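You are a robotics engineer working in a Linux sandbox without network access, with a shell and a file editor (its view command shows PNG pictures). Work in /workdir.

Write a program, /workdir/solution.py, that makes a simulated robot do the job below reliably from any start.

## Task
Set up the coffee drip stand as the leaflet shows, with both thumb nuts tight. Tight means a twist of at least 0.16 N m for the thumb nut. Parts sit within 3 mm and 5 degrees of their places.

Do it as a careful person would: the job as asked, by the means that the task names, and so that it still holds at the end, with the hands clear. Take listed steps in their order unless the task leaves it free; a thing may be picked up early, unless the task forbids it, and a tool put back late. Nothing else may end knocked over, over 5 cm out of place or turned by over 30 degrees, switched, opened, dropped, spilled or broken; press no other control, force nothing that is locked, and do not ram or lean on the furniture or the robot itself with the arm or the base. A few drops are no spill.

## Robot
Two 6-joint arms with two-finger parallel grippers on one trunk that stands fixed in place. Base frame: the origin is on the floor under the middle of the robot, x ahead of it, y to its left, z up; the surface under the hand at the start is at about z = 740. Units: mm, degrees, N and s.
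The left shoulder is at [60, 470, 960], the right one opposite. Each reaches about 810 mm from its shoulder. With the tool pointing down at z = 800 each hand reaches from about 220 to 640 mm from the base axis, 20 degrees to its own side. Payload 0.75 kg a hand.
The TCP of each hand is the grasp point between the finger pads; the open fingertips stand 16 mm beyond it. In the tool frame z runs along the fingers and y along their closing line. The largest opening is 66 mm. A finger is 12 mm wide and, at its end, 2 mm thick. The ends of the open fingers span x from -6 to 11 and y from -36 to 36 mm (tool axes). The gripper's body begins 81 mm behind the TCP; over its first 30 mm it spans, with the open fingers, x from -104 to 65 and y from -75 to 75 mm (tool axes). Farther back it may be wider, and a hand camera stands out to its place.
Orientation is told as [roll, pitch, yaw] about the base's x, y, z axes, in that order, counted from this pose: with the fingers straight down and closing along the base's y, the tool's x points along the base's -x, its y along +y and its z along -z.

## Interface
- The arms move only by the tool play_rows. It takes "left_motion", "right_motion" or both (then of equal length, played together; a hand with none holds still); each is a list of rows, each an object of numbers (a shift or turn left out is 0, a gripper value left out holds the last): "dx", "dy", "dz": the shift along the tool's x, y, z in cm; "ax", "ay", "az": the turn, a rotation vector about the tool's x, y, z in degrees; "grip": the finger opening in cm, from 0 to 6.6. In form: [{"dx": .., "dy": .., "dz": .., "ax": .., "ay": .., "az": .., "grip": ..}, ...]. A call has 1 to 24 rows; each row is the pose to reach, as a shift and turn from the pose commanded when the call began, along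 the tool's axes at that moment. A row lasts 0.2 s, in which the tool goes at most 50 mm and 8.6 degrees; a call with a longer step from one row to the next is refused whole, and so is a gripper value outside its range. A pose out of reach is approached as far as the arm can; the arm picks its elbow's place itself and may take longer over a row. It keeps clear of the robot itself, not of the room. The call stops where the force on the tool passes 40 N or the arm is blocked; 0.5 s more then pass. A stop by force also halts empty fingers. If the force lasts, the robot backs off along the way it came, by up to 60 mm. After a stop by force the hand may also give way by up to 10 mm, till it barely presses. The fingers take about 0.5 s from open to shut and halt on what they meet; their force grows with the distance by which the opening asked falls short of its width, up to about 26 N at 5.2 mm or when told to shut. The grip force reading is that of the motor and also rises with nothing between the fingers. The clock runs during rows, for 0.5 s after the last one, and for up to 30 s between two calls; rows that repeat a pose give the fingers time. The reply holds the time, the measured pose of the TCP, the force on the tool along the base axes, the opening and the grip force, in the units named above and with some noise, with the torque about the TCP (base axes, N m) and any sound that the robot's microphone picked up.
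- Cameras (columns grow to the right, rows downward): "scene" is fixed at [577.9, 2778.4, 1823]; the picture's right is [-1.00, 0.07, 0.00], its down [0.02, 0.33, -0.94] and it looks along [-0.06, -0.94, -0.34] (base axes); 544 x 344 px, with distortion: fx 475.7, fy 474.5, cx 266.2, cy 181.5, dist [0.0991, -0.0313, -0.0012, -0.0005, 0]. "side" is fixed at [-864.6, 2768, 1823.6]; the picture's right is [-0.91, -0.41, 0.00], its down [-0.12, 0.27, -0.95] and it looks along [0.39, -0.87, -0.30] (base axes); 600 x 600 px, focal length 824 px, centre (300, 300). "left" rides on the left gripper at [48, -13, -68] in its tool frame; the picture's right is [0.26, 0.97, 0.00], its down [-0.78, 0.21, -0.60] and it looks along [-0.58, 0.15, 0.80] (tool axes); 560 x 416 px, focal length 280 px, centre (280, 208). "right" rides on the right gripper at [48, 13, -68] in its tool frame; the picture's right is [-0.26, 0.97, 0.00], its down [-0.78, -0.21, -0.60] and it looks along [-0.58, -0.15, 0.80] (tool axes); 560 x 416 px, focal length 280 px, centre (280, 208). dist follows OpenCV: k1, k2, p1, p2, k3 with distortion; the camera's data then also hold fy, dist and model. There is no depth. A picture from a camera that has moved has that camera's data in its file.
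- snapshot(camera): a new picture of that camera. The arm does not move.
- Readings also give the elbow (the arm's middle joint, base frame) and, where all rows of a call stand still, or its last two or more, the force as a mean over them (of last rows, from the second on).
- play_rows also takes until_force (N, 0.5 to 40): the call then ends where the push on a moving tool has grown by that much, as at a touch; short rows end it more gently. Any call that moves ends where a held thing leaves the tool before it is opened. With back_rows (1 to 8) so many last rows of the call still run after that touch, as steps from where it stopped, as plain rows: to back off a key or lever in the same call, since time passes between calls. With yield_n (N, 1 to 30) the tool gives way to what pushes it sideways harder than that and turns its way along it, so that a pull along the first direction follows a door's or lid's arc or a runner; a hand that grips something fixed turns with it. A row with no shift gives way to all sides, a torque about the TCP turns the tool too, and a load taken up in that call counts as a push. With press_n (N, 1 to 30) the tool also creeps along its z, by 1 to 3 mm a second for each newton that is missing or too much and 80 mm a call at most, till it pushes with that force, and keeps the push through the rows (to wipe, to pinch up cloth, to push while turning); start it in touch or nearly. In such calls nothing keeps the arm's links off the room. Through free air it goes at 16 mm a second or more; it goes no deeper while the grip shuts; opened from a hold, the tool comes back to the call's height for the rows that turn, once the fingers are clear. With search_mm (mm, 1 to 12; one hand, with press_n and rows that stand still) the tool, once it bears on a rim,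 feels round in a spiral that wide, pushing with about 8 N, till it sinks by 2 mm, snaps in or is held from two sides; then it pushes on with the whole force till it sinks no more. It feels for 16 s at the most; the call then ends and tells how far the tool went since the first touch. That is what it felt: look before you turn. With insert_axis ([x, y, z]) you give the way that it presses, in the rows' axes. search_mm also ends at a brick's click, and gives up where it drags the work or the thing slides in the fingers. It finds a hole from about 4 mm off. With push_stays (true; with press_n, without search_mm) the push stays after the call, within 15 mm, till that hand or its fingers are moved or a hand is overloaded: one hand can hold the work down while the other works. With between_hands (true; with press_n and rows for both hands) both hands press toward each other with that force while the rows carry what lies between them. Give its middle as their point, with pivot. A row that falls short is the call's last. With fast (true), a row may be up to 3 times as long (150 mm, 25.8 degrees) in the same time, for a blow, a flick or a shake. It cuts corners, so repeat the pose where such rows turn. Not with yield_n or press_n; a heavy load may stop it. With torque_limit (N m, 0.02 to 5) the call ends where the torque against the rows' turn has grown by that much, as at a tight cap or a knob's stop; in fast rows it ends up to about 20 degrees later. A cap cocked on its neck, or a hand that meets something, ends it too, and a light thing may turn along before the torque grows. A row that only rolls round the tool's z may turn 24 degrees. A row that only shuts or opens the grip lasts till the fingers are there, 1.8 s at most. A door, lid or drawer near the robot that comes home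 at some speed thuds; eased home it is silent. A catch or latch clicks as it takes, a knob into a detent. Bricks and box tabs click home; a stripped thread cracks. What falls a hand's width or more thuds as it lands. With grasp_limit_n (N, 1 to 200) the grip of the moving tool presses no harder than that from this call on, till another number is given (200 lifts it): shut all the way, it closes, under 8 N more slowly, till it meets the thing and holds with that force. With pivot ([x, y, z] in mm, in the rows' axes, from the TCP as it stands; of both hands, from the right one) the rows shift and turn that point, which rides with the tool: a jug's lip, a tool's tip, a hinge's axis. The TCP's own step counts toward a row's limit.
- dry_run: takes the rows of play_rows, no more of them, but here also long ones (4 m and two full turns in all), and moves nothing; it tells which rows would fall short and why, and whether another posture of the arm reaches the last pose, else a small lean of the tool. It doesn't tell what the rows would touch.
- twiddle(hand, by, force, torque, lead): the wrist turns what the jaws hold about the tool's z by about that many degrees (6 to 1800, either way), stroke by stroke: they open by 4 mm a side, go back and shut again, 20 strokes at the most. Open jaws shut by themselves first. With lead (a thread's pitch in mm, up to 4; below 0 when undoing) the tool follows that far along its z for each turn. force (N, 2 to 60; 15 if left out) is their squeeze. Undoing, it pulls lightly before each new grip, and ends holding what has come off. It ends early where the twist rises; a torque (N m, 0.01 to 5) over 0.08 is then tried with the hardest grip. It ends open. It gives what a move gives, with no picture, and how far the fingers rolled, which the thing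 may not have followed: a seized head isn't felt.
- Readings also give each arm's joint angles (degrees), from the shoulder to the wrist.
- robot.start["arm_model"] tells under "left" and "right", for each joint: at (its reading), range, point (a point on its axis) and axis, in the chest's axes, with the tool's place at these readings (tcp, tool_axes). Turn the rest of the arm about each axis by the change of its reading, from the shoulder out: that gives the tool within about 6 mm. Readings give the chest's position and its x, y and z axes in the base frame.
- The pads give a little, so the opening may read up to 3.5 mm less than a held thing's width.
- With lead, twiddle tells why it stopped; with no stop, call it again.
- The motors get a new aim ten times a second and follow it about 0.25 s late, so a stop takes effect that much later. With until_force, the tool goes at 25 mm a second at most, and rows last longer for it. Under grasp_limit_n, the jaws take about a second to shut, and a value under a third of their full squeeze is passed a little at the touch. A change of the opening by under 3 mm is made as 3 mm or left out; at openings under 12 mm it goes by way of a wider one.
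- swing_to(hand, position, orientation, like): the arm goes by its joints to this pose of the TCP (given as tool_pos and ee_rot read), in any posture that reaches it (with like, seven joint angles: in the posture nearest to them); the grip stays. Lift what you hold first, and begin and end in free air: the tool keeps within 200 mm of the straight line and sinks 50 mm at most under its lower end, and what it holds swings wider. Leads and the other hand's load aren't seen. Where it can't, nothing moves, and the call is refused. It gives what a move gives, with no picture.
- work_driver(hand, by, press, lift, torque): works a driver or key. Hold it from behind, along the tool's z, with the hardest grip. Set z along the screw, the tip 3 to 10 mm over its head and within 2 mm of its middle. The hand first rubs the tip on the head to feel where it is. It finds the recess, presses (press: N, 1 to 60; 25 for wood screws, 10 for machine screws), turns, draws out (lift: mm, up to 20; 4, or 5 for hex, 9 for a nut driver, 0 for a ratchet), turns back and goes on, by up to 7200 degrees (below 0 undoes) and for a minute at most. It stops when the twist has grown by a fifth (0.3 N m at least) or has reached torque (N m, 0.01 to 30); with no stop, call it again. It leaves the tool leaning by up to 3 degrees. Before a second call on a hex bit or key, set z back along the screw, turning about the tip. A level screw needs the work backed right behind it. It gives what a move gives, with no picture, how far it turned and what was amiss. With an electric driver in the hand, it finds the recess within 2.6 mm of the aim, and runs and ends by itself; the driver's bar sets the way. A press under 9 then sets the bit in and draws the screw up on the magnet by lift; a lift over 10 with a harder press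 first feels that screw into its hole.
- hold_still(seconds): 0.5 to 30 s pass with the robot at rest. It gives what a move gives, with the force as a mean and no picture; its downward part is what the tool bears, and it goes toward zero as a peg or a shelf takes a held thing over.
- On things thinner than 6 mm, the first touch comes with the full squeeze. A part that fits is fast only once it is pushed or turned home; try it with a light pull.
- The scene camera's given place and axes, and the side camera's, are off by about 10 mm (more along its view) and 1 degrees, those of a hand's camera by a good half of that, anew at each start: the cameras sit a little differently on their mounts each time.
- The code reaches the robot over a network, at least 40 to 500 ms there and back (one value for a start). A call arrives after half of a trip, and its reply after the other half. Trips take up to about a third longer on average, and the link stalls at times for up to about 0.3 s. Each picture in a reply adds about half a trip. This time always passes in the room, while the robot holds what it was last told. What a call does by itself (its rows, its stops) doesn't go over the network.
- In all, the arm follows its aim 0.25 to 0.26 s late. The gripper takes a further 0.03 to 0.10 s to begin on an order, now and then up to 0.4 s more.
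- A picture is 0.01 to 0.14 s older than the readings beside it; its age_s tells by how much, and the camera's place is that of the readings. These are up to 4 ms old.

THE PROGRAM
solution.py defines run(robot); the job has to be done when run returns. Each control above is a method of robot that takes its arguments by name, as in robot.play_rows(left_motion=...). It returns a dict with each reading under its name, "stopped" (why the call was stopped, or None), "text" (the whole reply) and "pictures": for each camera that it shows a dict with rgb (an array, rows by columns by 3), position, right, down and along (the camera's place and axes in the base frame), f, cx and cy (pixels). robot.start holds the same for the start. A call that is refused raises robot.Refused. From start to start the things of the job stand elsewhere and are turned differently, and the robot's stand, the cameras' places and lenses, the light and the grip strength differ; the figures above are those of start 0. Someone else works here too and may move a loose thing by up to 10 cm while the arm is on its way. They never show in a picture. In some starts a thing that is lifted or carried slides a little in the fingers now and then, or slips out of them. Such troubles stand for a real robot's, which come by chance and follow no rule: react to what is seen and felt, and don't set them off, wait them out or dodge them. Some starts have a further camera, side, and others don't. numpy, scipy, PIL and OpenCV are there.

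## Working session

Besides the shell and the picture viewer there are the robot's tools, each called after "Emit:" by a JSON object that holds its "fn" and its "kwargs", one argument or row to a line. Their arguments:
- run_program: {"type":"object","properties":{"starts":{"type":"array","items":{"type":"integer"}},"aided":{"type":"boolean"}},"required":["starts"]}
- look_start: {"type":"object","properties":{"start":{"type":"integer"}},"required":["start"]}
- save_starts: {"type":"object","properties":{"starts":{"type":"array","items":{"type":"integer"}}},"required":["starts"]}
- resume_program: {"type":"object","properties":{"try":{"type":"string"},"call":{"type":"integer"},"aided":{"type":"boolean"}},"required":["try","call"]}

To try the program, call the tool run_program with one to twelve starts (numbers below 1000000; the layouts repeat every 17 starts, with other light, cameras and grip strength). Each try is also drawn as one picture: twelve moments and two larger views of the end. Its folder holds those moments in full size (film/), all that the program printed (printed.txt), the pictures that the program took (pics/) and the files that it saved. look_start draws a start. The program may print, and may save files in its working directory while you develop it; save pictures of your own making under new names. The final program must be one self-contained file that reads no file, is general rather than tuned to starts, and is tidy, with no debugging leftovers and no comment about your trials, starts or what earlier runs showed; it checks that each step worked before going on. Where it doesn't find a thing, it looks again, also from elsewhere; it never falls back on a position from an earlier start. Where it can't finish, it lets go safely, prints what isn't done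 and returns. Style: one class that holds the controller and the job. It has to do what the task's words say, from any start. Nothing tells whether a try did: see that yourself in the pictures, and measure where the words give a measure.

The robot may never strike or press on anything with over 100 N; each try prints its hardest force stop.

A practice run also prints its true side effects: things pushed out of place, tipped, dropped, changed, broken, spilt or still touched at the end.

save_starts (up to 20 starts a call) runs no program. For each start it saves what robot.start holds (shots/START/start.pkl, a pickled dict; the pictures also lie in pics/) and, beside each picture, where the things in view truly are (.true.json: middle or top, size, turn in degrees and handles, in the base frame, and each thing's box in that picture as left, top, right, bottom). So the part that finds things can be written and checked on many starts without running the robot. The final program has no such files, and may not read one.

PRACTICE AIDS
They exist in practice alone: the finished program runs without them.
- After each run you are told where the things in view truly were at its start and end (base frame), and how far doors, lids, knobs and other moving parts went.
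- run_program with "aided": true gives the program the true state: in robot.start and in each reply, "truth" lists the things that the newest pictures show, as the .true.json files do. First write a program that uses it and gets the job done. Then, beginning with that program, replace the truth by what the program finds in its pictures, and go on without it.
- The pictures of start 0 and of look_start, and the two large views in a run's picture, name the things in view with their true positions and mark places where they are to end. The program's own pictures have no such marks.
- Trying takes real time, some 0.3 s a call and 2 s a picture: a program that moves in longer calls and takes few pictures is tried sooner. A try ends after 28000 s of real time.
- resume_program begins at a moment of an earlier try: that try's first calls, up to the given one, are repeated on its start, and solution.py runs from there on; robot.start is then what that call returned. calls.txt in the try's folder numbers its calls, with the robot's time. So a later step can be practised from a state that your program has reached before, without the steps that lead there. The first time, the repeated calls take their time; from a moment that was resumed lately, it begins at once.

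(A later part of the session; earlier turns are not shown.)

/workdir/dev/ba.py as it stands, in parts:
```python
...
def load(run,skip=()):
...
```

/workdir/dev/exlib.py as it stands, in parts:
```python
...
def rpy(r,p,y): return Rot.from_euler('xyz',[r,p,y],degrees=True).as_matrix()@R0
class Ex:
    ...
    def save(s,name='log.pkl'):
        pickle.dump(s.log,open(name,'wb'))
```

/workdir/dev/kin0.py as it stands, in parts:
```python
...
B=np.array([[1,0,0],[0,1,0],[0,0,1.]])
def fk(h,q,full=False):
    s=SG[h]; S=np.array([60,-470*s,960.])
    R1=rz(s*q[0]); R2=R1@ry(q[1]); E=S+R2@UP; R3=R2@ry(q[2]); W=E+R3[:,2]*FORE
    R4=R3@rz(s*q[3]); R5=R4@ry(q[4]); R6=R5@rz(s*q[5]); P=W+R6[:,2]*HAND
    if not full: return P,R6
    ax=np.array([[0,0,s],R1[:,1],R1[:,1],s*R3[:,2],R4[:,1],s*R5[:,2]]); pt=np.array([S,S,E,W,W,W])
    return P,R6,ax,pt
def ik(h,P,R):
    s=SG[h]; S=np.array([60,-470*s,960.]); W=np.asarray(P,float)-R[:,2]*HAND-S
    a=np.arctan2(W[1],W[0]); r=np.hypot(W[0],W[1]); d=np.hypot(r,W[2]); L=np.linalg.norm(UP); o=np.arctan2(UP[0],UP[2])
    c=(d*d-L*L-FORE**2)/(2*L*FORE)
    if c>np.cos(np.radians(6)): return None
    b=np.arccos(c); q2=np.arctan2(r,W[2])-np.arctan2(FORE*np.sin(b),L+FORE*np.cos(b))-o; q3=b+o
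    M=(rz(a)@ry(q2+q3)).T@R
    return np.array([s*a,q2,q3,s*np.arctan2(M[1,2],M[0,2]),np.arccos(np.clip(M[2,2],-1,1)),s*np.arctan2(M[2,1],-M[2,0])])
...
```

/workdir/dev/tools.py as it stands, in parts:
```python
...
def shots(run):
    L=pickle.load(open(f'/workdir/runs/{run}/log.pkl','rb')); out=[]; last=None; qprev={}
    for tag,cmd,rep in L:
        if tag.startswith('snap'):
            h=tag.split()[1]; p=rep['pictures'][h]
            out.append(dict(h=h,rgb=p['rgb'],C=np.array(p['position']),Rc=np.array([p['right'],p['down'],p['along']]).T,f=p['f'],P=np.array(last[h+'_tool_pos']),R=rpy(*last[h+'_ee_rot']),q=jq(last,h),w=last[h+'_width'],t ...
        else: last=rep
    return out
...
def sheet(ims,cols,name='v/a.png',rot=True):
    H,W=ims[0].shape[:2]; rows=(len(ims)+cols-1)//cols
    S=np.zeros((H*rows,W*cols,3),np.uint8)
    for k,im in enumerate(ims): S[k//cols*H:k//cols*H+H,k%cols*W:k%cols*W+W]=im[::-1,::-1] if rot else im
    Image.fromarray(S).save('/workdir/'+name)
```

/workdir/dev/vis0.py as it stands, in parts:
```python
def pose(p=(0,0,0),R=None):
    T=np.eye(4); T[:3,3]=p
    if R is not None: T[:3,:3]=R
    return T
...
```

```bash
cd /workdir; cat > dev/t1.py <<'E'
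for f in('exlib','kin0','tools','vis0'): exec(open(f'/workdir/dev/{f}.py').read())
for run in('006_start2','006_start3','005_start7','004_start15'):
    L=pickle.load(open(f'/workdir/runs/{run}/log.pkl','rb')); A=[];Bq=[]
    for tag,cmd,rep in L:
        if not tag.startswith('move'): continue
        h=tag.split()[1]
        if 'reach' in rep['text']: break
        q=ik(h,rep[h+'_tool_pos'],rpy(*rep[h+'_ee_rot'])); qc=ik(h,*cmd[h])
        if q is None or qc is None: continue
        P,R,ax,pt=fk(h,q,True)
        tau=np.cross(ax,(P-pt)/1000)@np.array(rep[h+'_ft_force'])+ax@np.array(rep[h+'_ft_torque'])
        A.append(np.degrees(q-qc)); Bq.append(tau)
    A,Bq=np.array(A),np.array(Bq); k=(A*Bq).sum(0)/(A*A).sum(0)
    print(run,len(A),'K Nm/deg',k.round(3).tolist(),'res deg',(A-Bq/k).std(0),'mean',(A-Bq/k).mean(0),'maxdq',np.percentile(abs(A),90,axis=0))
rep=L[3][2]; print(rep.keys()); 
for tag,cmd,rep in L[:6]:
    if tag.startswith('snap'): print({k:v for k,v in list(rep['pictures'].values())[0].items() if k!='rgb'}); break
print(L[1][2]['text'])
for s in range(0,17,3):
    d=pickle.load(open(f'/workdir/shots/{s}/start.pkl','rb')); h='left'; p=d['pictures'][h]
    T0=pose(p['position'],np.array([p['right'],p['down'],p['along']]).T); M=inv(pose(d[h+'_tool_pos'],rpy(*d[h+'_ee_rot'])))@T0
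    print(M[:3,3],Rot.from_matrix(M[:3,:3]).as_euler('ZXZ',degrees=True),p['f'],d['left_tool_pos'],d['right_tool_pos'])
E
python3 dev/t1.py
```

```text
006_start2 33 K Nm/deg [0.601, 0.799, 4.485, 0.014, 0.008, 0.018] res deg [  0.62   1.37   0.17   8.55 149.38   1.17] mean [ -0.14  -0.45  -0.18   0.18 -88.4    0.29] maxdq [0.16 1.47 0.63 0.46 0.51 0.2 ]
006_start3 33 K Nm/deg [0.161, 1.123, 2.364, 0.073, -0.008, -0.013] res deg [  1.63   1.02   0.68   1.09 138.68   1.88] mean [-0.75 -0.17 -0.06  0.   36.36  0.16] maxdq [0.18 1.17 0.79 0.62 0.62 0.43]
005_start7 111 K Nm/deg [-0.038, 0.776, 2.155, -0.014, -0.417, -0.002] res deg [ 6.84  1.16  0.53  8.15  2.16 12.26] mean [ 1.69 -0.18 -0.07 -0.63  0.22 -0.13] maxdq [0.35 1.46 0.91 1.37 0.59 1.26]
004_start15 68 K Nm/deg [0.314, -0.234, 1.545, 0.033, -0.803, 0.024] res deg [1.84 3.78 1.41 4.06 2.2  1.34] mean [-0.04  1.7  -0.1   0.37  0.15 -0.07] maxdq [0.31 1.74 0.89 0.58 0.62 0.53]
dict_keys(['stopped', 'text', 't', 'left_tool_pos', 'left_ee_rot', 'left_ft_force', 'left_mean force', 'left_ft_torque', 'left_width', 'left_finger_force', 'left_joint angles', 'left_elbow', 'right_tool_pos', 'right_ee_rot', 'right_ft_force', 'right_mean force', 'right_ft_torque', 'right_width', 'right_finger_force', 'right_joint angles', 'right_elbow', "right joints allow a turn about the tool's z of", 'chest position', 'chest axes', 'truth', 'pictures'])
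{'position': array([ 254.3,  466.2, 1114.6]), 'right': array([-0.26,  0.97, -0.01]), 'down': array([0.78, 0.21, 0.58]), 'along': array([ 0.57,  0.14, -0.81]), 'f': 279.8, 'cx': 280.0, 'cy': 208.0, 'age_s': 0.036}
t: 2.6
left_tool_pos: [301.2, 477.4, 1045.4]
left_ee_rot: [-0.5, 0.8, -0.1]
left_ft_force: [6.2, -0.1, 2.9]
left_mean force: [5.64, -0.32, 2.96]
left_ft_torque: [0.04, 0.2, 0.03]
left_width: 66.0
left_finger_force: 0.0
left_joint angles: [-2.2, -21.7, 0.0, 114.6, 0.5, 88.0, -2.4]
left_elbow: [5.1, 467.8, 1261.0]
right_tool_pos: [345.8, -76.1, 1022.9]
right_ee_rot: [-0.6, 0.5, 0.1]
right_ft_force: [1.5, 1.9, 1.6]
right_mean force: [2.26, 2.97, 2.08]
right_ft_torque: [-0.19, 0.05, -0.02]
right_width: 66.0
right_finger_force: 0.1
right_joint angles: [54.0, 27.2, 0.0, 58.4, 0.1, 95.2, 53.9]
right_elbow: [172.0, -316.2, 1200.0]
left joints allow a turn about the tool's z of: [170.0, -170.0]
chest position: [-0.1, -0.1, 960.0]
chest axes: [[1.0, 0.0, 0.0], [0.0, 1.0, 0.0], [0.0, 0.0, 1.0]]
[ 48.17 -12.79 -68.1 ] [-104.82   36.68 -179.96] 279.8 [353.5, 223.7, 1047.1] [283.8, -60.0, 1057.1]
[ 47.23 -11.91 -67.84] [-104.82   36.57  179.89] 279.8 [349.0, 230.9, 1088.5] [349.6, -51.7, 995.7]
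[ 47.87 -11.89 -67.8 ] [-104.64   36.64  179.84] 279.8 [323.8, 144.4, 1028.8] [330.9, -126.9, 1055.2]
[ 47.69 -11.93 -67.97] [-104.91   36.74  179.99] 279.8 [314.2, 163.3, 1038.5] [341.4, -93.7, 1010.4]
[ 46.99 -12.64 -67.96] [-104.75   36.52 -180.  ] 279.8 [397.6, 297.0, 1050.1] [349.8, -48.3, 962.9]
[ 47.67 -11.81 -67.87] [-104.86   36.68  179.86] 279.8 [306.6, 177.5, 1066.7] [345.8, -76.1, 1023.1]
```

```bash
cd /workdir; cat > dev/t1.py <<'E'
for f in('exlib','kin0','tools','vis0'): exec(open(f'/workdir/dev/{f}.py').read())
import matplotlib; matplotlib.use('Agg'); import matplotlib.pyplot as plt
fig,axs=plt.subplots(3,6,figsize=(14,7))
for r,run in enumerate(('006_start2','006_start3','005_start7')):
    L=pickle.load(open(f'/workdir/runs/{run}/log.pkl','rb')); A=[];Bq=[];H=[]
    for tag,cmd,rep in L:
        if not tag.startswith('move'): continue
        h=tag.split()[1]
        if 'reach' in rep['text']: break
        q=ik(h,rep[h+'_tool_pos'],rpy(*rep[h+'_ee_rot'])); qc=ik(h,*cmd[h])
        if q is None or qc is None: continue
        P,R,ax,pt=fk(h,q,True)
        tau=np.cross(ax,(P-pt)/1000)@np.array(rep[h+'_ft_force'])+ax@np.array(rep[h+'_ft_torque'])
        A.append(np.degrees(q-qc)); Bq.append(tau); H.append(h=='left')
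    A,Bq=np.array(A),np.array(Bq)
    for j in range(6): axs[r,j].scatter(A[:,j],Bq[:,j],c=H,s=8,cmap='bwr')
plt.tight_layout(); plt.savefig('v/a.png',dpi=70)
E
python3 dev/t1.py; cat runs/006_start3/out.txt | cut -c1-130 | head -24
```

```text
go t 2.2 cmd [0. 0. 0.] got [-0.3  2.5 11.6] dq [ 0.15 -0.9  -0.57  0.23  0.64  0.36] F [1.77, 1.37, 2.89]
hold t 4.3 cmd [0. 0. 0.] got [-0.2  2.3 10.7] dq [ 0.12 -0.79 -0.59  0.25  0.66  0.33] F [1.23, 1.25, 3.04]
hold t 6.3 cmd [0. 0. 0.] got [-0.5  1.9 10.1] dq [ 0.1  -0.8  -0.48  0.27  0.65  0.31] F [-0.84, -0.22, 2.19]
hold t 8.4 cmd [0. 0. 0.] got [-0.5  1.9  9.3] dq [ 0.1  -0.76 -0.4   0.26  0.53  0.31] F [-1.39, -0.53, 1.95]
hold t 10.4 cmd [0. 0. 0.] got [-0.5  1.8  8.8] dq [ 0.09 -0.68 -0.45  0.28  0.61  0.29] F [-1.42, -0.82, 1.65]
z t 11.4 cmd [ 0.  0. -2.] got [0.1 2.2 8.7] dq [ 0.09 -0.83 -0.5   0.25  0.51  0.3 ] F None
z t 12.4 cmd [ 0.  0. -4.] got [0.2 2.4 7.1] dq [ 0.1  -0.82 -0.6   0.25  0.6   0.31] F None
z t 13.4 cmd [ 0.  0. -6.] got [0.4 2.3 4.9] dq [ 0.08 -0.8  -0.6   0.26  0.58  0.28] F None
z t 14.3 cmd [ 0.  0. -8.] got [0.2 2.4 1.1] dq [ 0.09 -0.53 -0.77  0.28  0.78  0.28] F None
z t 15.3 cmd [  0.   0. -10.] got [0.8 2.5 0.2] dq [ 0.07 -0.62 -0.8   0.27  0.69  0.26] F None
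z t 16.3 cmd [  0.   0. -12.] got [ 0.8  2.6 -2.1] dq [ 0.08 -0.67 -0.64  0.26  0.48  0.28] F None
z t 17.2 cmd [  0.   0. -14.] got [ 0.5  2.2 -3.4] dq [ 0.03 -0.82 -0.5   0.39  0.49  0.15] F None
z t 18.2 cmd [  0.   0. -12.] got [ 0.4  2.1 -3.9] dq [ 0.02 -0.7  -0.23  0.39  0.09  0.16] F None
z t 19.2 cmd [  0.   0. -10.] got [ 0.   1.8 -4.3] dq [ 0.06 -0.52 -0.11  0.28  0.    0.26] F None
z t 20.2 cmd [ 0.  0. -8.] got [-0.4  1.3 -4.5] dq [ 0.04 -0.38  0.06  0.3  -0.1   0.24] F None
z t 21.1 cmd [ 0.  0. -6.] got [-1.4  0.6 -4.7] dq [ 0.03 -0.25  0.18  0.34  0.04  0.22] F None
z t 22.1 cmd [ 0.  0. -4.] got [-1.7  0.3 -4.7] dq [ 0.02 -0.08  0.25  0.36  0.    0.2 ] F None
z t 23.1 cmd [ 0.  0. -2.] got [-1.9  0.1 -4.3] dq [ 0.02  0.02  0.38  0.37 -0.12  0.2 ] F None
z t 24.1 cmd [0. 0. 0.] got [-1.9 -0.2 -4. ] dq [ 0.02  0.21  0.33  0.27 -0.07  0.26] F None
z t 25.1 cmd [0. 0. 2.] got [-2.1 -0.1 -2.6] dq [ 0.04  0.29  0.3   0.28 -0.01  0.28] F None
z t 26.0 cmd [0. 0. 4.] got [-1.9  0.1 -1.1] dq [0.04 0.44 0.11 0.29 0.13 0.28] F None
z t 27.0 cmd [0. 0. 6.] got [-2.  0.  0.] dq [ 0.04  0.45  0.26  0.29 -0.04  0.28] F None
z t 28.0 cmd [0. 0. 8.] got [-2.3 -0.2  0.2] dq [ 0.04  0.54  0.45  0.29 -0.21  0.28] F None
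back t 30.7 cmd [0. 0. 0.] got [-0.6  0.1  7.4] dq [-0.07 -0.98  0.39  0.36 -0.14 -0.09] F [2.56, 1.89, 2.71]Traceback (most recent call last):
  File "/workdir/dev/t1.py", line 2, in <module>
    import matplotlib; matplotlib.use('Agg'); import matplotlib.pyplot as plt
    ^^^^^^^^^^^^^^^^^
ModuleNotFoundError: No module named 'matplotlib'
```

```bash
cd /workdir; cat > dev/plot.py <<'E'
import numpy as np,cv2
def panel(series,w=220,h=170,line=False,title=''):
    im=np.full((h,w,3),255,np.uint8); X=np.concatenate([s[0] for s in series]); Y=np.concatenate([s[1] for s in series])
    x0,x1,y0,y1=X.min(),X.max()+1e-9,Y.min(),Y.max()+1e-9
    f=lambda x,y:(int(8+(x-x0)/(x1-x0)*(w-16)),int(h-14-(y-y0)/(y1-y0)*(h-28)))
    cv2.line(im,f(x0,0),f(x1,0),(200,)*3); cv2.line(im,f(0,y0),f(0,y1),(200,)*3)
    for (x,y),c in zip(series,[(200,0,0),(0,0,220),(0,150,0),(0,0,0),(200,0,200),(0,170,170)]*9):
        P=[f(a,b) for a,b in zip(x,y)]
        for p in P: cv2.circle(im,p,1 if line else 2,c,-1)
        if line: cv2.polylines(im,[np.array(P)],False,c)
    cv2.putText(im,f'{title} y {y0:.2f}..{y1:.2f}',(2,10),0,.38,(0,0,0)); cv2.putText(im,f'x {x0:.2f}..{x1:.2f}',(2,h-2),0,.38,(0,0,0)); im[:,-1]=0; im[-1]=0
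    return im
E
python3 - <<'E'
import re
s=open('/workdir/dev/t1.py').read()
s=s.replace("import matplotlib; matplotlib.use('Agg'); import matplotlib.pyplot as plt\nfig,axs=plt.subplots(3,6,figsize=(14,7))","exec(open('/workdir/dev/plot.py').read()); ims=[]")
s=s.replace("axs[r,j].scatter(A[:,j],Bq[:,j],c=H,s=8,cmap='bwr')","H=np.array(H); ims.append(panel([(A[H,j],Bq[H,j]),(A[~H,j],Bq[~H,j])],180,150))")
s=s.replace("plt.tight_layout(); plt.savefig('v/a.png',dpi=70)","sheet(ims,6,rot=False)")
exec(s)
E
```

```text
(no output)
```

View /workdir/v/a.png

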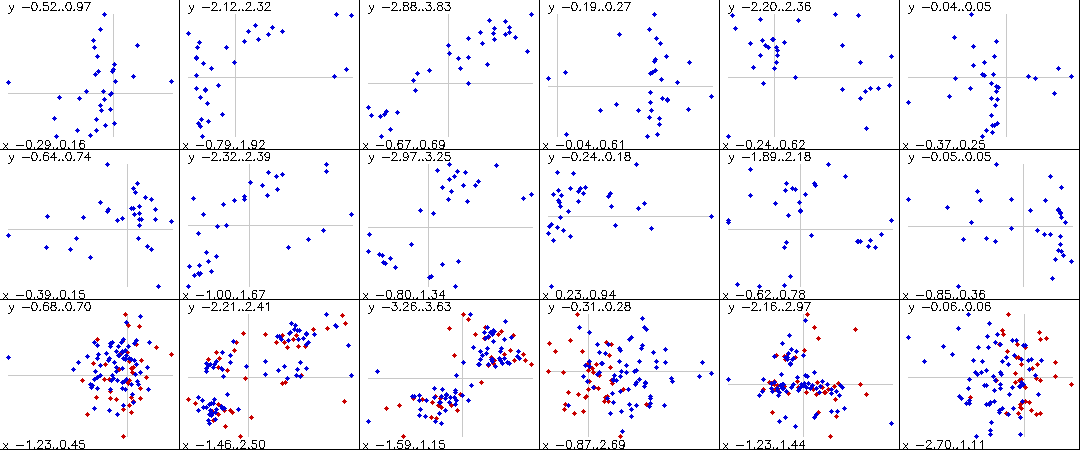

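```bash
cd /workdir; cat > dev/t1.py <<'E'
for f in('exlib','kin0','tools','vis0'): exec(open(f'/workdir/dev/{f}.py').read())
S=[s for s in shots('004_start15') if s['h']=='right']
print([s['w'] for s in S])
V=[s for s in S if s['w']<60]
V=[S[0],V[0],V[len(V)//2],V[-1]]
print([s['w'] for s in V])
sheet([(255*(s['rgb']/255.)**.6).astype(np.uint8) for s in V],2,rot=False)
E
python3 dev/t1.py
```

```text
[66.0, 66.0, 66.0, 66.0, 66.0, 66.0, 66.0, 66.0, 66.0, 66.0, 66.0, 66.0, 66.0, 66.0, 66.0, 66.0, 66.0, 66.0, 66.0, 66.0, 66.0, 66.0, 66.0, 66.0, 66.0, 66.0, 49.9, 34.9, 19.9, 10.0, 0.0, 66.0, 66.0]
[66.0, 49.9, 19.9, 0.0]
```

View /workdir/v/a.png

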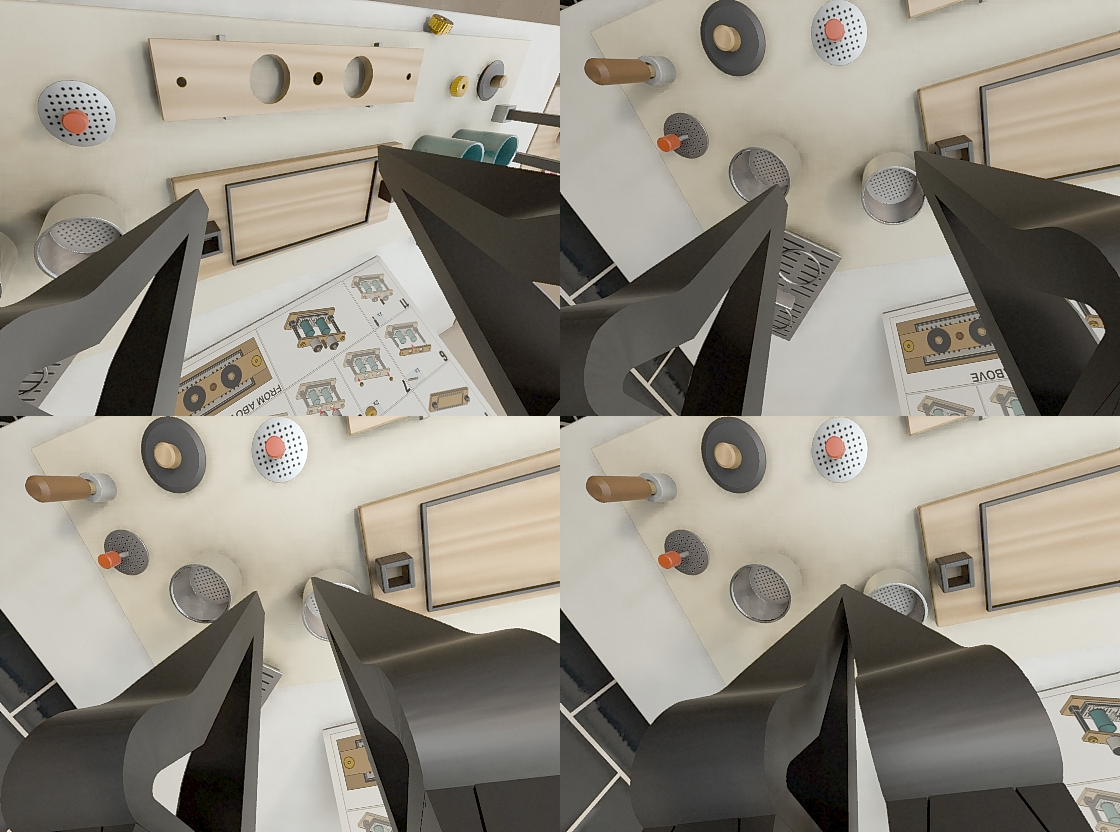

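```bash
mkdir -p /workdir/src; cd /workdir/src; cat > a_geometry.py <<'E'
"""Sets up the coffee drip stand with two arms, guided by the hand cameras.

The parts' shapes are matched to the edges in the pictures. One Kalman filter keeps the poses of all
parts together with the errors of both arms. Grips are planned against that map, and every step is
checked by sight and by the arm's readings. Lengths are in mm, angles in radians.
"""
from types import SimpleNamespace as Record

import cv2
import numpy as np
from scipy.spatial.transform import Rotation

DEG = np.pi / 180
X, Y, Z = range(3)
UP = np.array([0., 0., 1.])


# ---------------------------------------------------------------- rigid motions

def norm(v):
    return np.linalg.norm(v, axis=-1)


def unit(v):
    return v / (norm(v)[..., None] + 1e-12)


def turn(axis, angle):
    """Rotation matrices about a coordinate axis."""
    R = np.zeros(np.shape(angle) + (3, 3))
    i, j = (axis + 1) % 3, (axis + 2) % 3
    R[..., axis, axis] = 1
    R[..., i, i] = R[..., j, j] = np.cos(angle)
    R[..., j, i] = np.sin(angle)
    R[..., i, j] = -np.sin(angle)
    return R


def pose(p=(0, 0, 0), R=np.eye(3)):
    T = np.zeros(np.broadcast_shapes(np.shape(p)[:-1], np.shape(R)[:-2]) + (4, 4))
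    T[..., :3, :3], T[..., :3, 3], T[..., 3, 3] = R, p, 1
    return T


def spin(angle):
    return pose(R=turn(Z, angle))


def inv(T):
    R = np.swapaxes(T[..., :3, :3], -1, -2)
    return pose(-(R @ T[..., :3, 3:])[..., 0], R)


def carry(T, points):
    return points @ np.swapaxes(T[..., :3, :3], -1, -2) + (T[:3, 3] if T.ndim == 2 else T[..., None, :3, 3])


def shifted(T, shift):
    return pose(T[..., :3, 3] + shift, T[..., :3, :3])


def nudge(T, twist):
    """Shifts a pose and turns it about its own origin, both along the outer axes."""
    return pose(T[:3, 3] + twist[..., :3], Rotation.from_rotvec(twist[..., 3:]).as_matrix() @ T[:3, :3])


def delta(A, B):
    """The twist that nudges B to A."""
    return np.r_[A[:3, 3] - B[:3, 3], Rotation.from_matrix(A[:3, :3] @ B[:3, :3].T).as_rotvec()]


def lever(offset):
    """Maps a twist to the same motion told about a point that lies offset farther."""
    A = np.eye(6)
    A[:3, 3:] = np.cross(np.eye(3), offset).T
    return A


def axes_of(T):
    return np.kron(np.eye(2), T[:3, :3])


def spread(shift, angle):
    """Standard deviations of a twist, from mm and degrees."""
    return np.r_[np.ones(3) * shift, np.ones(3) * angle * DEG]


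def tilt_of(T):
    return np.arccos(np.clip(T[..., 2, 2], -1, 1))


# ---------------------------------------------------------------- the arms

UPPER_ARM, FOREARM, HAND = np.array([59.55, 0, 300]), 300., 199.8
DOWN = np.diag([-1., 1, -1])
JOINT_LOW = np.array([-170, -100, 17, -150, 12, -165]) * DEG
JOINT_HIGH = np.array([170, 67, 170, 150, 122, 165]) * DEG


def shoulder(side):
    return np.array([60, 470 * side, 960.])


def chain(side, q):
    """Tool pose, joint axes and points on them. side is +1 for the left arm and -1 for the right."""
    q = np.moveaxis(q, -1, 0)
    R1 = turn(Z, -side * q[0])
    R2 = R1 @ turn(Y, q[1])
    R3 = R2 @ turn(Y, q[2])
    R4 = R3 @ turn(Z, -side * q[3])
    R5 = R4 @ turn(Y, q[4])
    elbow = shoulder(side) + R2 @ UPPER_ARM
    wrist = elbow + FOREARM * R3[..., Z]
    tool = pose(wrist + HAND * R5[..., Z], R5 @ turn(Z, -side * q[5]))
    axes = [-side * R1[..., Z], R1[..., Y], R1[..., Y], -side * R3[..., Z], R4[..., Y], -side * R5[..., Z]]
    points = np.broadcast_arrays(shoulder(side), shoulder(side), elbow, wrist, wrist, wrist)
    return tool, np.stack(axes, -2), np.stack(points, -2)


def forward(side, q):
    return chain(side, q)[0]


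def jacobian(side, q):
    tool, axes, points = chain(side, q)
    return np.c_[np.cross(axes, tool[:3, 3] - points), axes].T


def backward(side, T):
    """Joint angles with the elbow up. A pose out of reach gives a straight arm pointing to it."""
    x, y, z = np.moveaxis(T[..., :3, 3] - HAND * T[..., :3, Z] - shoulder(side), -1, 0)
    upper, crank = norm(UPPER_ARM), np.arctan2(UPPER_ARM[X], UPPER_ARM[Z])
    bend = np.arccos(np.clip((x * x + y * y + z * z - upper ** 2 - FOREARM ** 2) / (2 * upper * FOREARM), -1, 1))
    heading = np.arctan2(y, x)
    lean = np.arctan2(np.hypot(x, y), z) - np.arctan2(FOREARM * np.sin(bend), upper + FOREARM * np.cos(bend)) - crank
    M = turn(Y, -lean - bend - crank) @ turn(Z, -heading) @ T[..., :3, :3]
    return np.stack([-side * heading, lean, bend + crank, -side * np.arctan2(M[..., 1, 2], M[..., 0, 2]),
                     tilt_of(M), -side * np.arctan2(M[..., 2, 1], -M[..., 2, 0])], -1)


def sagging(side, q):
    """Rough torque of the arm's own weight on each joint, N m."""
    tool, axes, points = chain(side, q)
    elbow, wrist = points[..., 2, :], points[..., 3, :]
    masses = [((shoulder(side) + elbow) / 2, .8, 2), ((elbow + wrist) / 2, .8, 3), (wrist + 90 * tool[..., :3, Z], .9, 6)]
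    return sum((np.cross(at[..., None, :] - points, -.00981 * kg * UP) * axes).sum(-1) * (np.arange(6) < joints)
               for at, kg, joints in masses)


def read_tool(reply, name):
    return pose(reply[name + '_tool_pos'], Rotation.from_euler('xyz', reply[name + '_ee_rot'], True).as_matrix() @ DOWN)


def read_joints(reply, name, side):
    """The joint readings, sharpened with the finer reading of the tool's place."""
    q = np.delete(reply[name + '_joint angles'], 2) * DEG
    noise = spread(.1, .04)
    J = jacobian(side, q) / noise[:, None]
    miss = delta(read_tool(reply, name), forward(side, q)) / noise
    return q + np.linalg.solve(J.T @ J + np.eye(6) / (.05 * DEG) ** 2, J.T @ miss)


E
cat > b_shapes.py <<'E'
# ---------------------------------------------------------------- shapes

GROUND, WOOD, BLACK, STEEL, TEAL, DEEP, BRASS, RED, GREY, BROWN, SHADE, SLOT, SHINY = range(13)
COLOURS = np.array([[.96, .93, .86], [.88, .66, .46], [.2, .2, .2], [.55, .55, .55], [.35, .55, .52],
                    [.05, .22, .22], [.7, .46, .08], [.7, .17, .1], [.58, .58, .58], [.38, .2, .11],
                    [.42, .3, .18], [.15, .15, .15], [.75, .73, .68]])


def block(x, y, low, high, stuff=BLACK, at=(0, 0)):
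    return [(at[0] - x, at[0] + x, at[1] - y, at[1] + y, low, high, stuff)]


def walls(x, y, thick, low, high, stuff, at=(0, 0)):
    half = thick / 2
    return [b for s in (-1, 1) for b in block(half, y, low, high, stuff, (at[0] + s * (x - half), at[1]))
            + block(x - thick, half, low, high, stuff, (at[0], at[1] + s * (y - half)))]


def make_shape(blocks=(), lathes=(), holes=()):
    """A body made of boxes and of profiles (radius, height, stuff) turned about upright axes."""
    blocks = np.array(blocks, float).reshape(-1, 7)
    cones = np.array([(x, y, *a[:2], *b) for x, y, line in lathes for a, b in zip(line, line[1:])], float).reshape(-1, 7)
    points, tangents = [], []
    for box in blocks:
        for k in range(3):
            i, j = (k + 1) % 3, (k + 2) % 3
            count = int((box[2 * k + 1] - box[2 * k]) / 3)
            for u in box[2 * i:2 * i + 2]:
                for v in box[2 * j:2 * j + 2]:
                    edge = np.empty((count, 3))
                    edge[:, k] = np.linspace(*box[2 * k:2 * k + 2], 2 * count + 1)[1::2]
                    edge[:, i], edge[:, j] = u, v
                    points.append(edge)
                    tangents.append(np.tile(np.eye(3)[k], (count, 1)))
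    for x, y, line in lathes:
        for r, z, *_ in line:
            if r > 0:
                ring = turn(Z, np.linspace(0, 2 * np.pi, int(max(16, 2.5 * r)), endpoint=False))
                points.append([x, y, z] + r * ring[..., X])
                tangents.append(ring[..., Y])
    points = np.concatenate(points)
    low, high = points.min(0), points.max(0)
    middle = (low + high) / 2
    return Record(blocks=blocks, cones=cones, holes=holes, points=points, tangents=np.concatenate(tangents),
                  low=low, high=high, middle=middle, radius=norm(points - middle).max() + 1)


def turned(*line):
    return make_shape(lathes=[(0, 0, line)])


CUP_Y, POST_Y = 52, 130
BRIDGE_HOLES = [(0, 0, 6)] + [(0, s * y, r) for s in (-1, 1) for y, r in ((CUP_Y, 20.5), (POST_Y, 3.8))]
SHAPES = dict(
    base=make_shape(block(58.7, 149.3, 0, 18.3, WOOD) + walls(49.8, 102.75, 3.75, 18.3, 23, BLACK)
                    + walls(13, 13, 4.5, 18.3, 41, BLACK, (0, -POST_Y)) + walls(13, 13, 4.5, 18.3, 41, BLACK, (0, POST_Y))),
    pan=make_shape(block(42.5, 95.8, 0, 2) + walls(44.7, 98, 2.2, 0, 17.7, BLACK)),
    grid=make_shape(block(40.4, 93.3, 12.2, 14.2, STEEL) + block(15.2, 2.2, 14.2, 36, GREY)
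                    + [b for k in range(1, 8) for x in (-19, 19) for y in (-12 * k, 12 * k)
                       for b in block(14.5, 1.8, 14.2, 14.25, SLOT, (x, y))],
                    [(0, y, [(29, 14.2), (29, 16.7, SHINY), (26, 16.7, SHINY), (26, 14.2, SHINY)]) for y in (-CUP_Y, CUP_Y)]),
    beaker=turned((0, 0), (22.4, 0, TEAL), (28.9, 75, TEAL), (26, 75, TEAL), (19.6, 4, DEEP), (0, 4, DEEP)),
    post=make_shape(block(7.7, 7.7, 0, 130), [(0, 0, [(3, 130), (3, 154, STEEL), (0, 154, STEEL)])]),
    holder=make_shape(walls(13.4, 13.4, 4.4, 0, 20, GREY)),
    bridge=make_shape(block(29.1, 147.9, 0, 12, WOOD), holes=BRIDGE_HOLES,
                      lathes=[(x, y, [(r, 0), (r, 12, SHADE if r > 10 else SLOT)]) for x, y, r in BRIDGE_HOLES]),
    nut=turned((3.3, 0), (7.5, 0, BRASS), (7.5, 6, BRASS), (13.8, 6, BRASS), (13.8, 15, BRASS), (3.3, 15, BRASS), (3.3, 0, SLOT)),
    cup=turned((0, 0), (19, 0, SHINY), (19, 12, SHINY), (27.9, 15.5, SHINY), (27.9, 58, SHINY), (26, 58, SHINY),
               (26, 17, STEEL), (0, 17, STEEL)),
    disc=turned((0, 0), (24, 0, STEEL), (24, 2.2, STEEL), (3.2, 2.2, STEEL), (3.2, 22.8, STEEL), (6.85, 22.8, RED),
                (6.85, 38, RED), (0, 38, RED)),
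    lid=turned((0, 0), (24, 0, BLACK), (24, 6, BLACK), (29.1, 6, BLACK), (29.1, 7.5, BLACK), (22.5, 11.4, BLACK),
               (9, 11.4, BLACK), (9, 24, WOOD), (7, 26, WOOD), (0, 26, WOOD)),
    brush=turned((0, 0), (5, 0, BRASS), (5, 31, BRASS), (8.85, 31, BROWN), (8.85, 75, BROWN), (6, 78, BROWN), (0, 78, BROWN)),
    stand=turned((11.9, 0), (11.9, 21, GREY), (6, 21, GREY), (6, 0, GREY)))


def outline(shape, eye):
    """Points and tangents of all edges, with the silhouettes of the turned parts as seen from eye."""
    points, tangents = [shape.points], [shape.tangents]
    for x, y, r0, z0, r1, z1, _ in shape.cones:
        count = int(abs(z1 - z0) / 2)
        if count:
            radius = r0 + (r1 - r0) * (eye[Z] - z0) / (z1 - z0)
            half = np.arccos(np.clip(radius / (np.hypot(eye[X] - x, eye[Y] - y) + 1e-9), -1, 1))
            for out in turn(Z, np.arctan2(eye[Y] - y, eye[X] - x) + np.array([-half, half]))[..., X]:
                a, b = [x, y, z0] + r0 * out, [x, y, z1] + r1 * out
                points.append(np.linspace(a, b, 2 * count + 1)[1::2])
                tangents.append(np.tile(unit(b - a), (count, 1)))
    return np.concatenate(points), np.concatenate(tangents)


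def cast(shape, eye, rays):
    """How far each ray goes before it meets the shape, and the stuff that it meets."""
    ranges, stuffs = [], [shape.blocks[:, 6]]
    dx, dy, dz = rays.T[:, :, None]
    with np.errstate(all='ignore'):
        near, far = -np.inf, np.inf
        for k, d in enumerate((dx, dy, dz)):
            a, b = (shape.blocks[:, 2 * k] - eye[k]) / d, (shape.blocks[:, 2 * k + 1] - eye[k]) / d
            near, far = np.maximum(near, np.minimum(a, b)), np.minimum(far, np.maximum(a, b))
        hit = (near < far) & (near > 0)
        for x, y, r in shape.holes:
            hit &= np.hypot(eye[X] + near * dx - x, eye[Y] + near * dy - y) > r
        ranges.append(np.where(hit, near, np.inf))
        x, y, r0, z0, r1, z1, stuff = shape.cones.T
        flat, x, y = z0 == z1, eye[X] - x, eye[Y] - y
        slope = (r1 - r0) / np.where(flat, 1, z1 - z0)
        r = r0 + slope * (eye[Z] - z0)
        a, b = dx * dx + dy * dy - (slope * dz) ** 2, x * dx + y * dy - r * slope * dz
        root = np.sqrt(b * b - a * (x * x + y * y - r * r))
        for sign in (-1, 1):
            t = np.where(flat, (z0 - eye[Z]) / dz, (sign * root - b) / a)
            z, out = eye[Z] + t * dz, np.hypot(x + t * dx, y + t * dy)
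            hit = np.where(flat, (out - r0) * (out - r1) <= 0, (z - z0) * (z - z1) <= 0) & (t > 0)
            ranges.append(np.where(hit, t, np.inf))
            stuffs.append(stuff)
    ranges = np.concatenate(ranges, 1)
    return ranges.min(1), np.concatenate(stuffs)[ranges.argmin(1)].astype(int)


def trace(bodies, eye, rays):
    """Range, stuff and number of the body that each ray meets first. bodies are pairs of shape and pose."""
    far, stuff, who = np.full(len(rays), np.inf), np.full(len(rays), GROUND), np.full(len(rays), -1)
    for k, (shape, T) in enumerate(bodies):
        middle = carry(T, shape.middle) - eye
        i = np.flatnonzero(middle @ middle - (rays @ middle) ** 2 < shape.radius ** 2)
        if len(i):
            t, met = cast(shape, carry(inv(T), eye), rays[i] @ T[:3, :3])
            first = t < far[i]
            far[i[first]], stuff[i[first]], who[i[first]] = t[first], met[first], k
    return far, stuff, who


def distance(shape, points):
    """Distance of points in the shape's own frame from it; below zero inside its boxes."""
    gap = np.full(len(points), np.inf)
    for box in shape.blocks[shape.blocks[:, 6] != SLOT]:
        out = np.maximum(box[0:6:2] - points, points - box[1:6:2])
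        gap = np.minimum(gap, norm(np.maximum(out, 0)) + np.minimum(out.max(1), 0))
    for x, y, r0, z0, r1, z1, _ in shape.cones:
        r, z = np.hypot(points[:, X] - x, points[:, Y] - y) - r0, points[:, Z] - z0
        along = np.clip((r * (r1 - r0) + z * (z1 - z0)) / ((r1 - r0) ** 2 + (z1 - z0) ** 2), 0, 1)
        gap = np.minimum(gap, np.hypot(r - along * (r1 - r0), z - along * (z1 - z0)))
    return gap


E
cat > c_pictures.py <<'E'
# ---------------------------------------------------------------- pictures

def white_balanced(rgb):
    image = cv2.GaussianBlur(rgb.astype(np.float32), (0, 0), .6)
    pixels = image[::4, ::4].reshape(-1, 3)
    bright = pixels[pixels.sum(1) >= np.percentile(pixels.sum(1), 75)]
    return image * np.float32(COLOURS[GROUND] / np.maximum(np.median(bright, 0), 1))


def project(lens, camera, points):
    """Pixels and depths of points."""
    seen = carry(inv(camera), points)
    return lens.focal * seen[..., :2] / np.maximum(seen[..., 2:], 1) + lens.centre, seen[..., 2]


def rays_of(lens, camera, pixels):
    return unit(np.c_[(pixels - lens.centre) / lens.focal, np.ones(len(pixels))]) @ camera[:3, :3].T


def sample(image, pixels, border=cv2.BORDER_REPLICATE):
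    pixels = np.float32(pixels)
    return cv2.remap(image, pixels[..., 0], pixels[..., 1], cv2.INTER_LINEAR, borderMode=border)


def edge_offsets(image, pixels, normals, stuffs, reach):
    """Seeks along each normal for the step between two stuffs. Gives its offset and a weight."""
    steps = np.arange(-np.ceil(reach) - 2, np.ceil(reach) + 2.1, .5)
    profile = sample(image, pixels[:, None] + normals[:, None] * steps[:, None])
    contrast = COLOURS[stuffs[:, 1]] - COLOURS[stuffs[:, 0]]
    slope = np.einsum('nsc,nc->ns', profile[:, 3:] - profile[:, :-3], unit(contrast) / 1.5)
    mirrors = np.isin(stuffs, (STEEL, SHINY)).any(1) & (norm(contrast) < .62) & (stuffs != SLOT).all(1)
    slope[mirrors] = np.abs(slope[mirrors])
    steps, before, peak, after = steps[1:-4] + .75, slope[:, :-2], slope[:, 1:-1], slope[:, 2:]
    merit = ((peak >= before) & (peak > after) & (peak > .02)) * np.minimum(peak, .25) * np.exp(-.85 * (steps / reach) ** 2)
    best = np.arange(len(merit)), merit.argmax(1)
    before, peak, after = before[best], peak[best], after[best]
    offsets = steps[best[1]] + np.clip(.25 * (before - after) / np.minimum(before - 2 * peak + after, -1e-6), -.5, .5)
    return offsets, (merit[best] > 0) * np.clip(peak / .12, 0, 1)


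def visible_edges(view, camera, bodies, k):
    """The edge points of body k that show in a view, with their normals in the picture and the stuffs beside them."""
    shape, T = bodies[k]
    eye = camera[:3, 3]
    points, tangents = outline(shape, carry(inv(T), eye))
    spots = carry(T, points)
    pixels, depth = project(view.lens, camera, spots)
    keep = (depth > 15) & (sample(view.free, pixels[None], cv2.BORDER_CONSTANT)[0] > .99)
    points, spots, pixels = points[keep], spots[keep], pixels[keep]
    along = project(view.lens, camera, spots + tangents[keep] @ T[:3, :3].T)[0] - pixels
    normals = unit(along)[:, ::-1] * [1, -1]
    rays = rays_of(view.lens, camera, np.r_[pixels - normals, pixels + normals, pixels])
    far, stuffs, who = (a.reshape(3, -1) for a in trace(bodies, eye, rays))
    keep = (stuffs[0] != stuffs[1]) & (who[:2] == k).any(0) & (far[2] > norm(spots - eye) - 1.5)
    return Record(points=points[keep], normals=normals[keep], stuffs=stuffs[:2, keep].T,
                  weights=np.minimum(1, .8 * norm(along[keep])))


def measure_edges(view, camera, T, edges, reach):
    """Offsets of the edges in the picture, their weights, and how they depend on a twist of the body."""
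    spots = carry(T, edges.points)
    pixels, depth = project(view.lens, camera, spots)
    offsets, weights = edge_offsets(view.image, pixels, edges.normals, edges.stuffs, reach)
    pull = np.c_[edges.normals * view.lens.focal, ((view.lens.centre - pixels) * edges.normals).sum(1)]
    pull = pull / np.maximum(depth, 15)[:, None] @ camera[:3, :3].T
    return offsets, weights * edges.weights, np.c_[pull, np.cross(spots - T[:3, 3], pull)]


def edge_support(view, camera, poses, edges):
    """How well the picture bears the edges out, for many poses of their body at once."""
    take = slice(None, None, 1 + len(edges.points) // 150)
    pixels = project(view.lens, camera, carry(poses, edges.points[take]))[0]
    step = sample(view.soft, pixels + 1.5 * edges.normals[take]) - sample(view.soft, pixels - 1.5 * edges.normals[take])
    contrast = unit(COLOURS[edges.stuffs[take, 1]] - COLOURS[edges.stuffs[take, 0]])
    return np.clip((step * contrast).sum(-1), -.1, .2) @ edges.weights[take] * take.step


def robust(errors, scale):
    return 1 / (1 + (errors / scale) ** 2) ** 2


# ---------------------------------------------------------------- the gripper

OPEN, TIP = 66., 16.


def finger_section(back):
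    """Extent of a finger at some distance behind its tip: x from and to, y from and to beyond half the opening."""
    flare = np.maximum(back - 42, 0)
    return -2.2 - .364 * back, 7.6 + .201 * back, .101 * back, 2.1 + .439 * back + 1.4 * np.minimum(flare, 12)


def finger_edges(width):
    """Straight edges of both fingers as the hand camera sees them: points and tangents, the finger on their left."""
    back = np.linspace(2, 40, 26)
    (_, x1, _, y1), (x0, _, y0, _) = finger_section(back), finger_section(1.5 * back)
    lines = [np.c_[x1, y1, TIP - back][::-1], np.c_[np.linspace(6, -.7, 8), np.zeros(8), np.full(8, TIP)],
             np.c_[x0, y0, TIP - 1.5 * back]]
    points = np.concatenate(lines) + [0, width / 2, 0]
    tangents = np.concatenate([np.tile(unit(line[-1] - line[0]), (len(line), 1)) for line in lines])
    return np.r_[points, points * [1, -1, 1]], np.r_[tangents, tangents * [-1, 1, -1]]


def fit_mount(lens, image, mount, width):
    """Corrects the camera's place on the hand by the outlines of the fingers."""
    points, tangents = finger_edges(width)
    pixels = project(lens, mount, points)[0]
    normals = unit(project(lens, mount, points + tangents)[0] - pixels)[:, ::-1] * [1, -1]
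    edges = Record(points=points, normals=normals, stuffs=np.tile([BLACK, GROUND], (len(points), 1)), weights=np.ones(len(points)))
    view = Record(lens=lens, image=image, soft=cv2.GaussianBlur(image, (0, 0), 1.5))
    shifts = np.stack(np.meshgrid(*[np.arange(-18, 18.1, 1.5)] * 3), -1).reshape(-1, 3)
    twist = np.r_[shifts[edge_support(view, mount, pose(shifts), edges).argmax()], 0, 0, 0]
    prior = spread(6, .35) ** -2.
    for reach in (6, 4, 3, 2, 2, 1.5):
        offsets, weights, J = measure_edges(view, mount, nudge(np.eye(4), twist), edges, reach)
        step = np.zeros(6)
        for scale in (reach, reach / 2, .5):
            w = 4 * weights * robust(offsets - J @ step, scale)
            step = np.linalg.solve(J.T @ (J * w[:, None]) + np.diag(prior), J.T @ (w * offsets) - prior * twist)
        twist += step
    return inv(nudge(np.eye(4), twist)) @ mount, np.mean((weights > .3) & (np.abs(offsets) < .6))


def finger_free(lens, mount, width, size):
    """Where the picture is not covered by the fingers."""
    free = np.zeros(size, np.uint8)
    free[3:-3, 3:-3] = 1
    outer, inner = np.array([0, 40, 50, 56, 66]), np.array([90, 0])
    (_, x1, _, y1), (x0, _, y0, _) = finger_section(outer), finger_section(inner)
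    rim = np.r_[np.c_[x1, y1 + [0, 0, 2, 6, 30], TIP - outer], [[-10, 80, -70]], np.c_[x0, y0, TIP - inner], [[7.6, 0, TIP]]]
    for s in (-1, 1):
        corners = np.int32(project(lens, mount, (rim + [0, width / 2, 0]) * [1, s, 1])[0].round())
        cv2.fillPoly(free, [corners], 0)
    return np.float32(cv2.erode(free, np.ones((7, 7), np.uint8)))


E
cat > ../dev/t1.py <<'E'
import pickle,time
for f in('a_geometry','b_shapes','c_pictures'): exec(open(f'/workdir/src/{f}.py').read())
from PIL import Image
np.set_printoptions(precision=2,suppress=True,linewidth=200)
def nominal(side): return pose([47.4,-12.3*side,-67.8],Rotation.from_euler('ZXZ',[-90-14.83*side,36.64,180],True).as_matrix())
lens=Record(focal=279.8,centre=np.array([279.5,207.5]))
ims=[]
for run in('004_start15','004_start3','004_start2'):
  L=pickle.load(open(f'/workdir/runs/{run}/log.pkl','rb'))
  for h,side in(('left',1),('right',-1)):
    last=None;V=[]
    for tag,cmd,rep in L:
        if tag=='snap '+h: V.append((rep['pictures'][h]['rgb'],last[h+'_width']))
        elif not tag.startswith('snap'): last=rep
    R=[]
    t=time.time()
    for rgb,w in V[:6]:
        M,q=fit_mount(lens,white_balanced(rgb),nominal(side),w); R.append(np.r_[delta(M,nominal(side))*np.r_[1,1,1,[57.3]*3],q,carry(inv(M),np.zeros(3))])
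    R=np.array(R); print(run,h,R.mean(0),R.std(0),time.time()-t)
    if run=='004_start15':
      for rgb,w in(V[0],V[-5]):
        f=finger_free(lens,M,w,(416,560)); im=(255*(rgb/255.)**.6).astype(np.uint8); im[cv2.morphologyEx(f,cv2.MORPH_GRADIENT,np.ones((2,2)))>0]=(255,0,0); ims.append(im[100:])
    q=read_joints(last,h,side); print(abs(backward(side,forward(side,q))-q).max(),delta(forward(side,q),read_tool(last,h)),sagging(side,q))
Image.fromarray(np.vstack([np.hstack(ims[:2]),np.hstack(ims[2:])])).save('/workdir/v/a.png')
E
python3 ../dev/t1.py
```

```text
004_start15 left [-4.89 -5.11 -2.49 -0.04  0.11 -0.02  0.11  5.86 -5.22 83.59] [10.48 13.35 10.76  0.22  0.09  0.2   0.03 12.89 10.   11.82] 1.3140313625335693
4.440892098500626e-16 [ 0.01  0.04  0.01 -0.    0.   -0.  ] [ 0.    8.49  3.71 -0.08 -0.11 -0.  ]
004_start15 right [-2.06  4.93 -0.21  0.04  0.02 -0.07  0.12 -5.04 -1.9  83.34] [ 9.78 14.12 12.63  0.13  0.23  0.2   0.04 14.86 12.45  9.04] 1.1835176944732666
4.440892098500626e-16 [-0.02 -0.03  0.03  0.    0.   -0.  ] [ 0.    2.51  3.82 -0.01 -0.   -0.  ]
004_start3 left [ -3.81  -1.22 -12.6   -0.11   0.16   0.1    0.12   1.78 -11.21  91.73] [ 8.7  11.91  5.03  0.23  0.18  0.24  0.05 13.2   4.11  7.39] 1.2436702251434326
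2.220446049250313e-16 [-0.06  0.03  0.01 -0.   -0.   -0.  ] [ 0.    7.07  3.64 -0.08 -0.11  0.  ]
004_start3 right [ 5.08  4.8  -4.5   0.16 -0.15 -0.12  0.13 -3.01  0.75 90.87] [ 8.93 11.63 11.56  0.27  0.39  0.25  0.06 12.47 12.07  7.4 ] 1.1910483837127686
4.440892098500626e-16 [-0.01 -0.05  0.04  0.    0.    0.  ] [ 0.    2.55  3.82 -0.02 -0.   -0.  ]
004_start2 left [-1.89  5.37  7.3   0.12  0.08 -0.04  0.1  -4.88  0.74 75.85] [11.61 14.84  7.59  0.22  0.2   0.19  0.02 16.78  8.12  8.18] 1.2052206993103027
2.7894353493707058e-14 [-0.08  0.08 -0.   -0.    0.   -0.  ] [ 0.    9.44  3.51 -0.07 -0.11  0.  ]
004_start2 right [ 4.58  9.69 -5.64  0.09  0.01  0.06  0.12 -7.8   0.98 92.3 ] [12.63  4.12  5.73  0.27  0.1   0.3   0.02  5.69 11.36  6.78] 1.2050724029541016
4.440892098500626e-16 [ 0.03 -0.08  0.04  0.    0.    0.  ] [ 0.    2.56  3.82 -0.02 -0.   -0.  ]
```

```bash
cd /workdir/src; sed -i 's/np.tile(\[BLACK, GROUND\], (len(points), 1))/np.tile([GROUND, BLACK], (len(points), 1))/; s/: points and tangents, the finger on their left\./, as points and tangents./' c_pictures.py; python3 ../dev/t1.py | grep start
```

```text
004_start15 left [ 2.43  5.53 -1.62  0.09  0.41 -0.13  0.83 -6.34 -0.77 85.49] [0.06 0.14 0.06 0.05 0.06 0.06 0.05 0.04 0.02 0.02] 1.4465076923370361
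004_start15 right [ 7.03 -0.92 -5.19  0.01  0.28  0.13  0.93  3.17  1.42 91.69] [0.01 0.12 0.06 0.03 0.02 0.05 0.04 0.04 0.02 0.04] 1.2756197452545166
004_start3 left [ 2.24 -1.12 -1.32 -0.95  0.45 -0.03  0.83 -1.    0.3  86.14] [0.06 0.11 0.09 0.03 0.04 0.05 0.06 0.04 0.03 0.08] 1.2322230339050293
004_start3 right [-0.66 -8.93  7.72  0.08  0.4   0.32  0.81  9.16  1.56 75.62] [0.02 0.05 0.05 0.02 0.02 0.02 0.03 0.02 0.02 0.03] 1.362926959991455
004_start2 left [-1.2  -7.27 -0.46  0.12 -0.64  0.06  0.86  7.47 -1.72 84.37] [0.04 0.09 0.08 0.04 0.04 0.04 0.05 0.03 0.02 0.06] 1.1938040256500244
004_start2 right [-6.45  3.27 -4.03 -0.14  0.35 -0.64  0.85 -5.1  -7.4  83.66] [0.52 1.54 2.17 0.17 0.04 0.33 0.14 0.91 0.62 2.3 ] 1.1130619049072266
```

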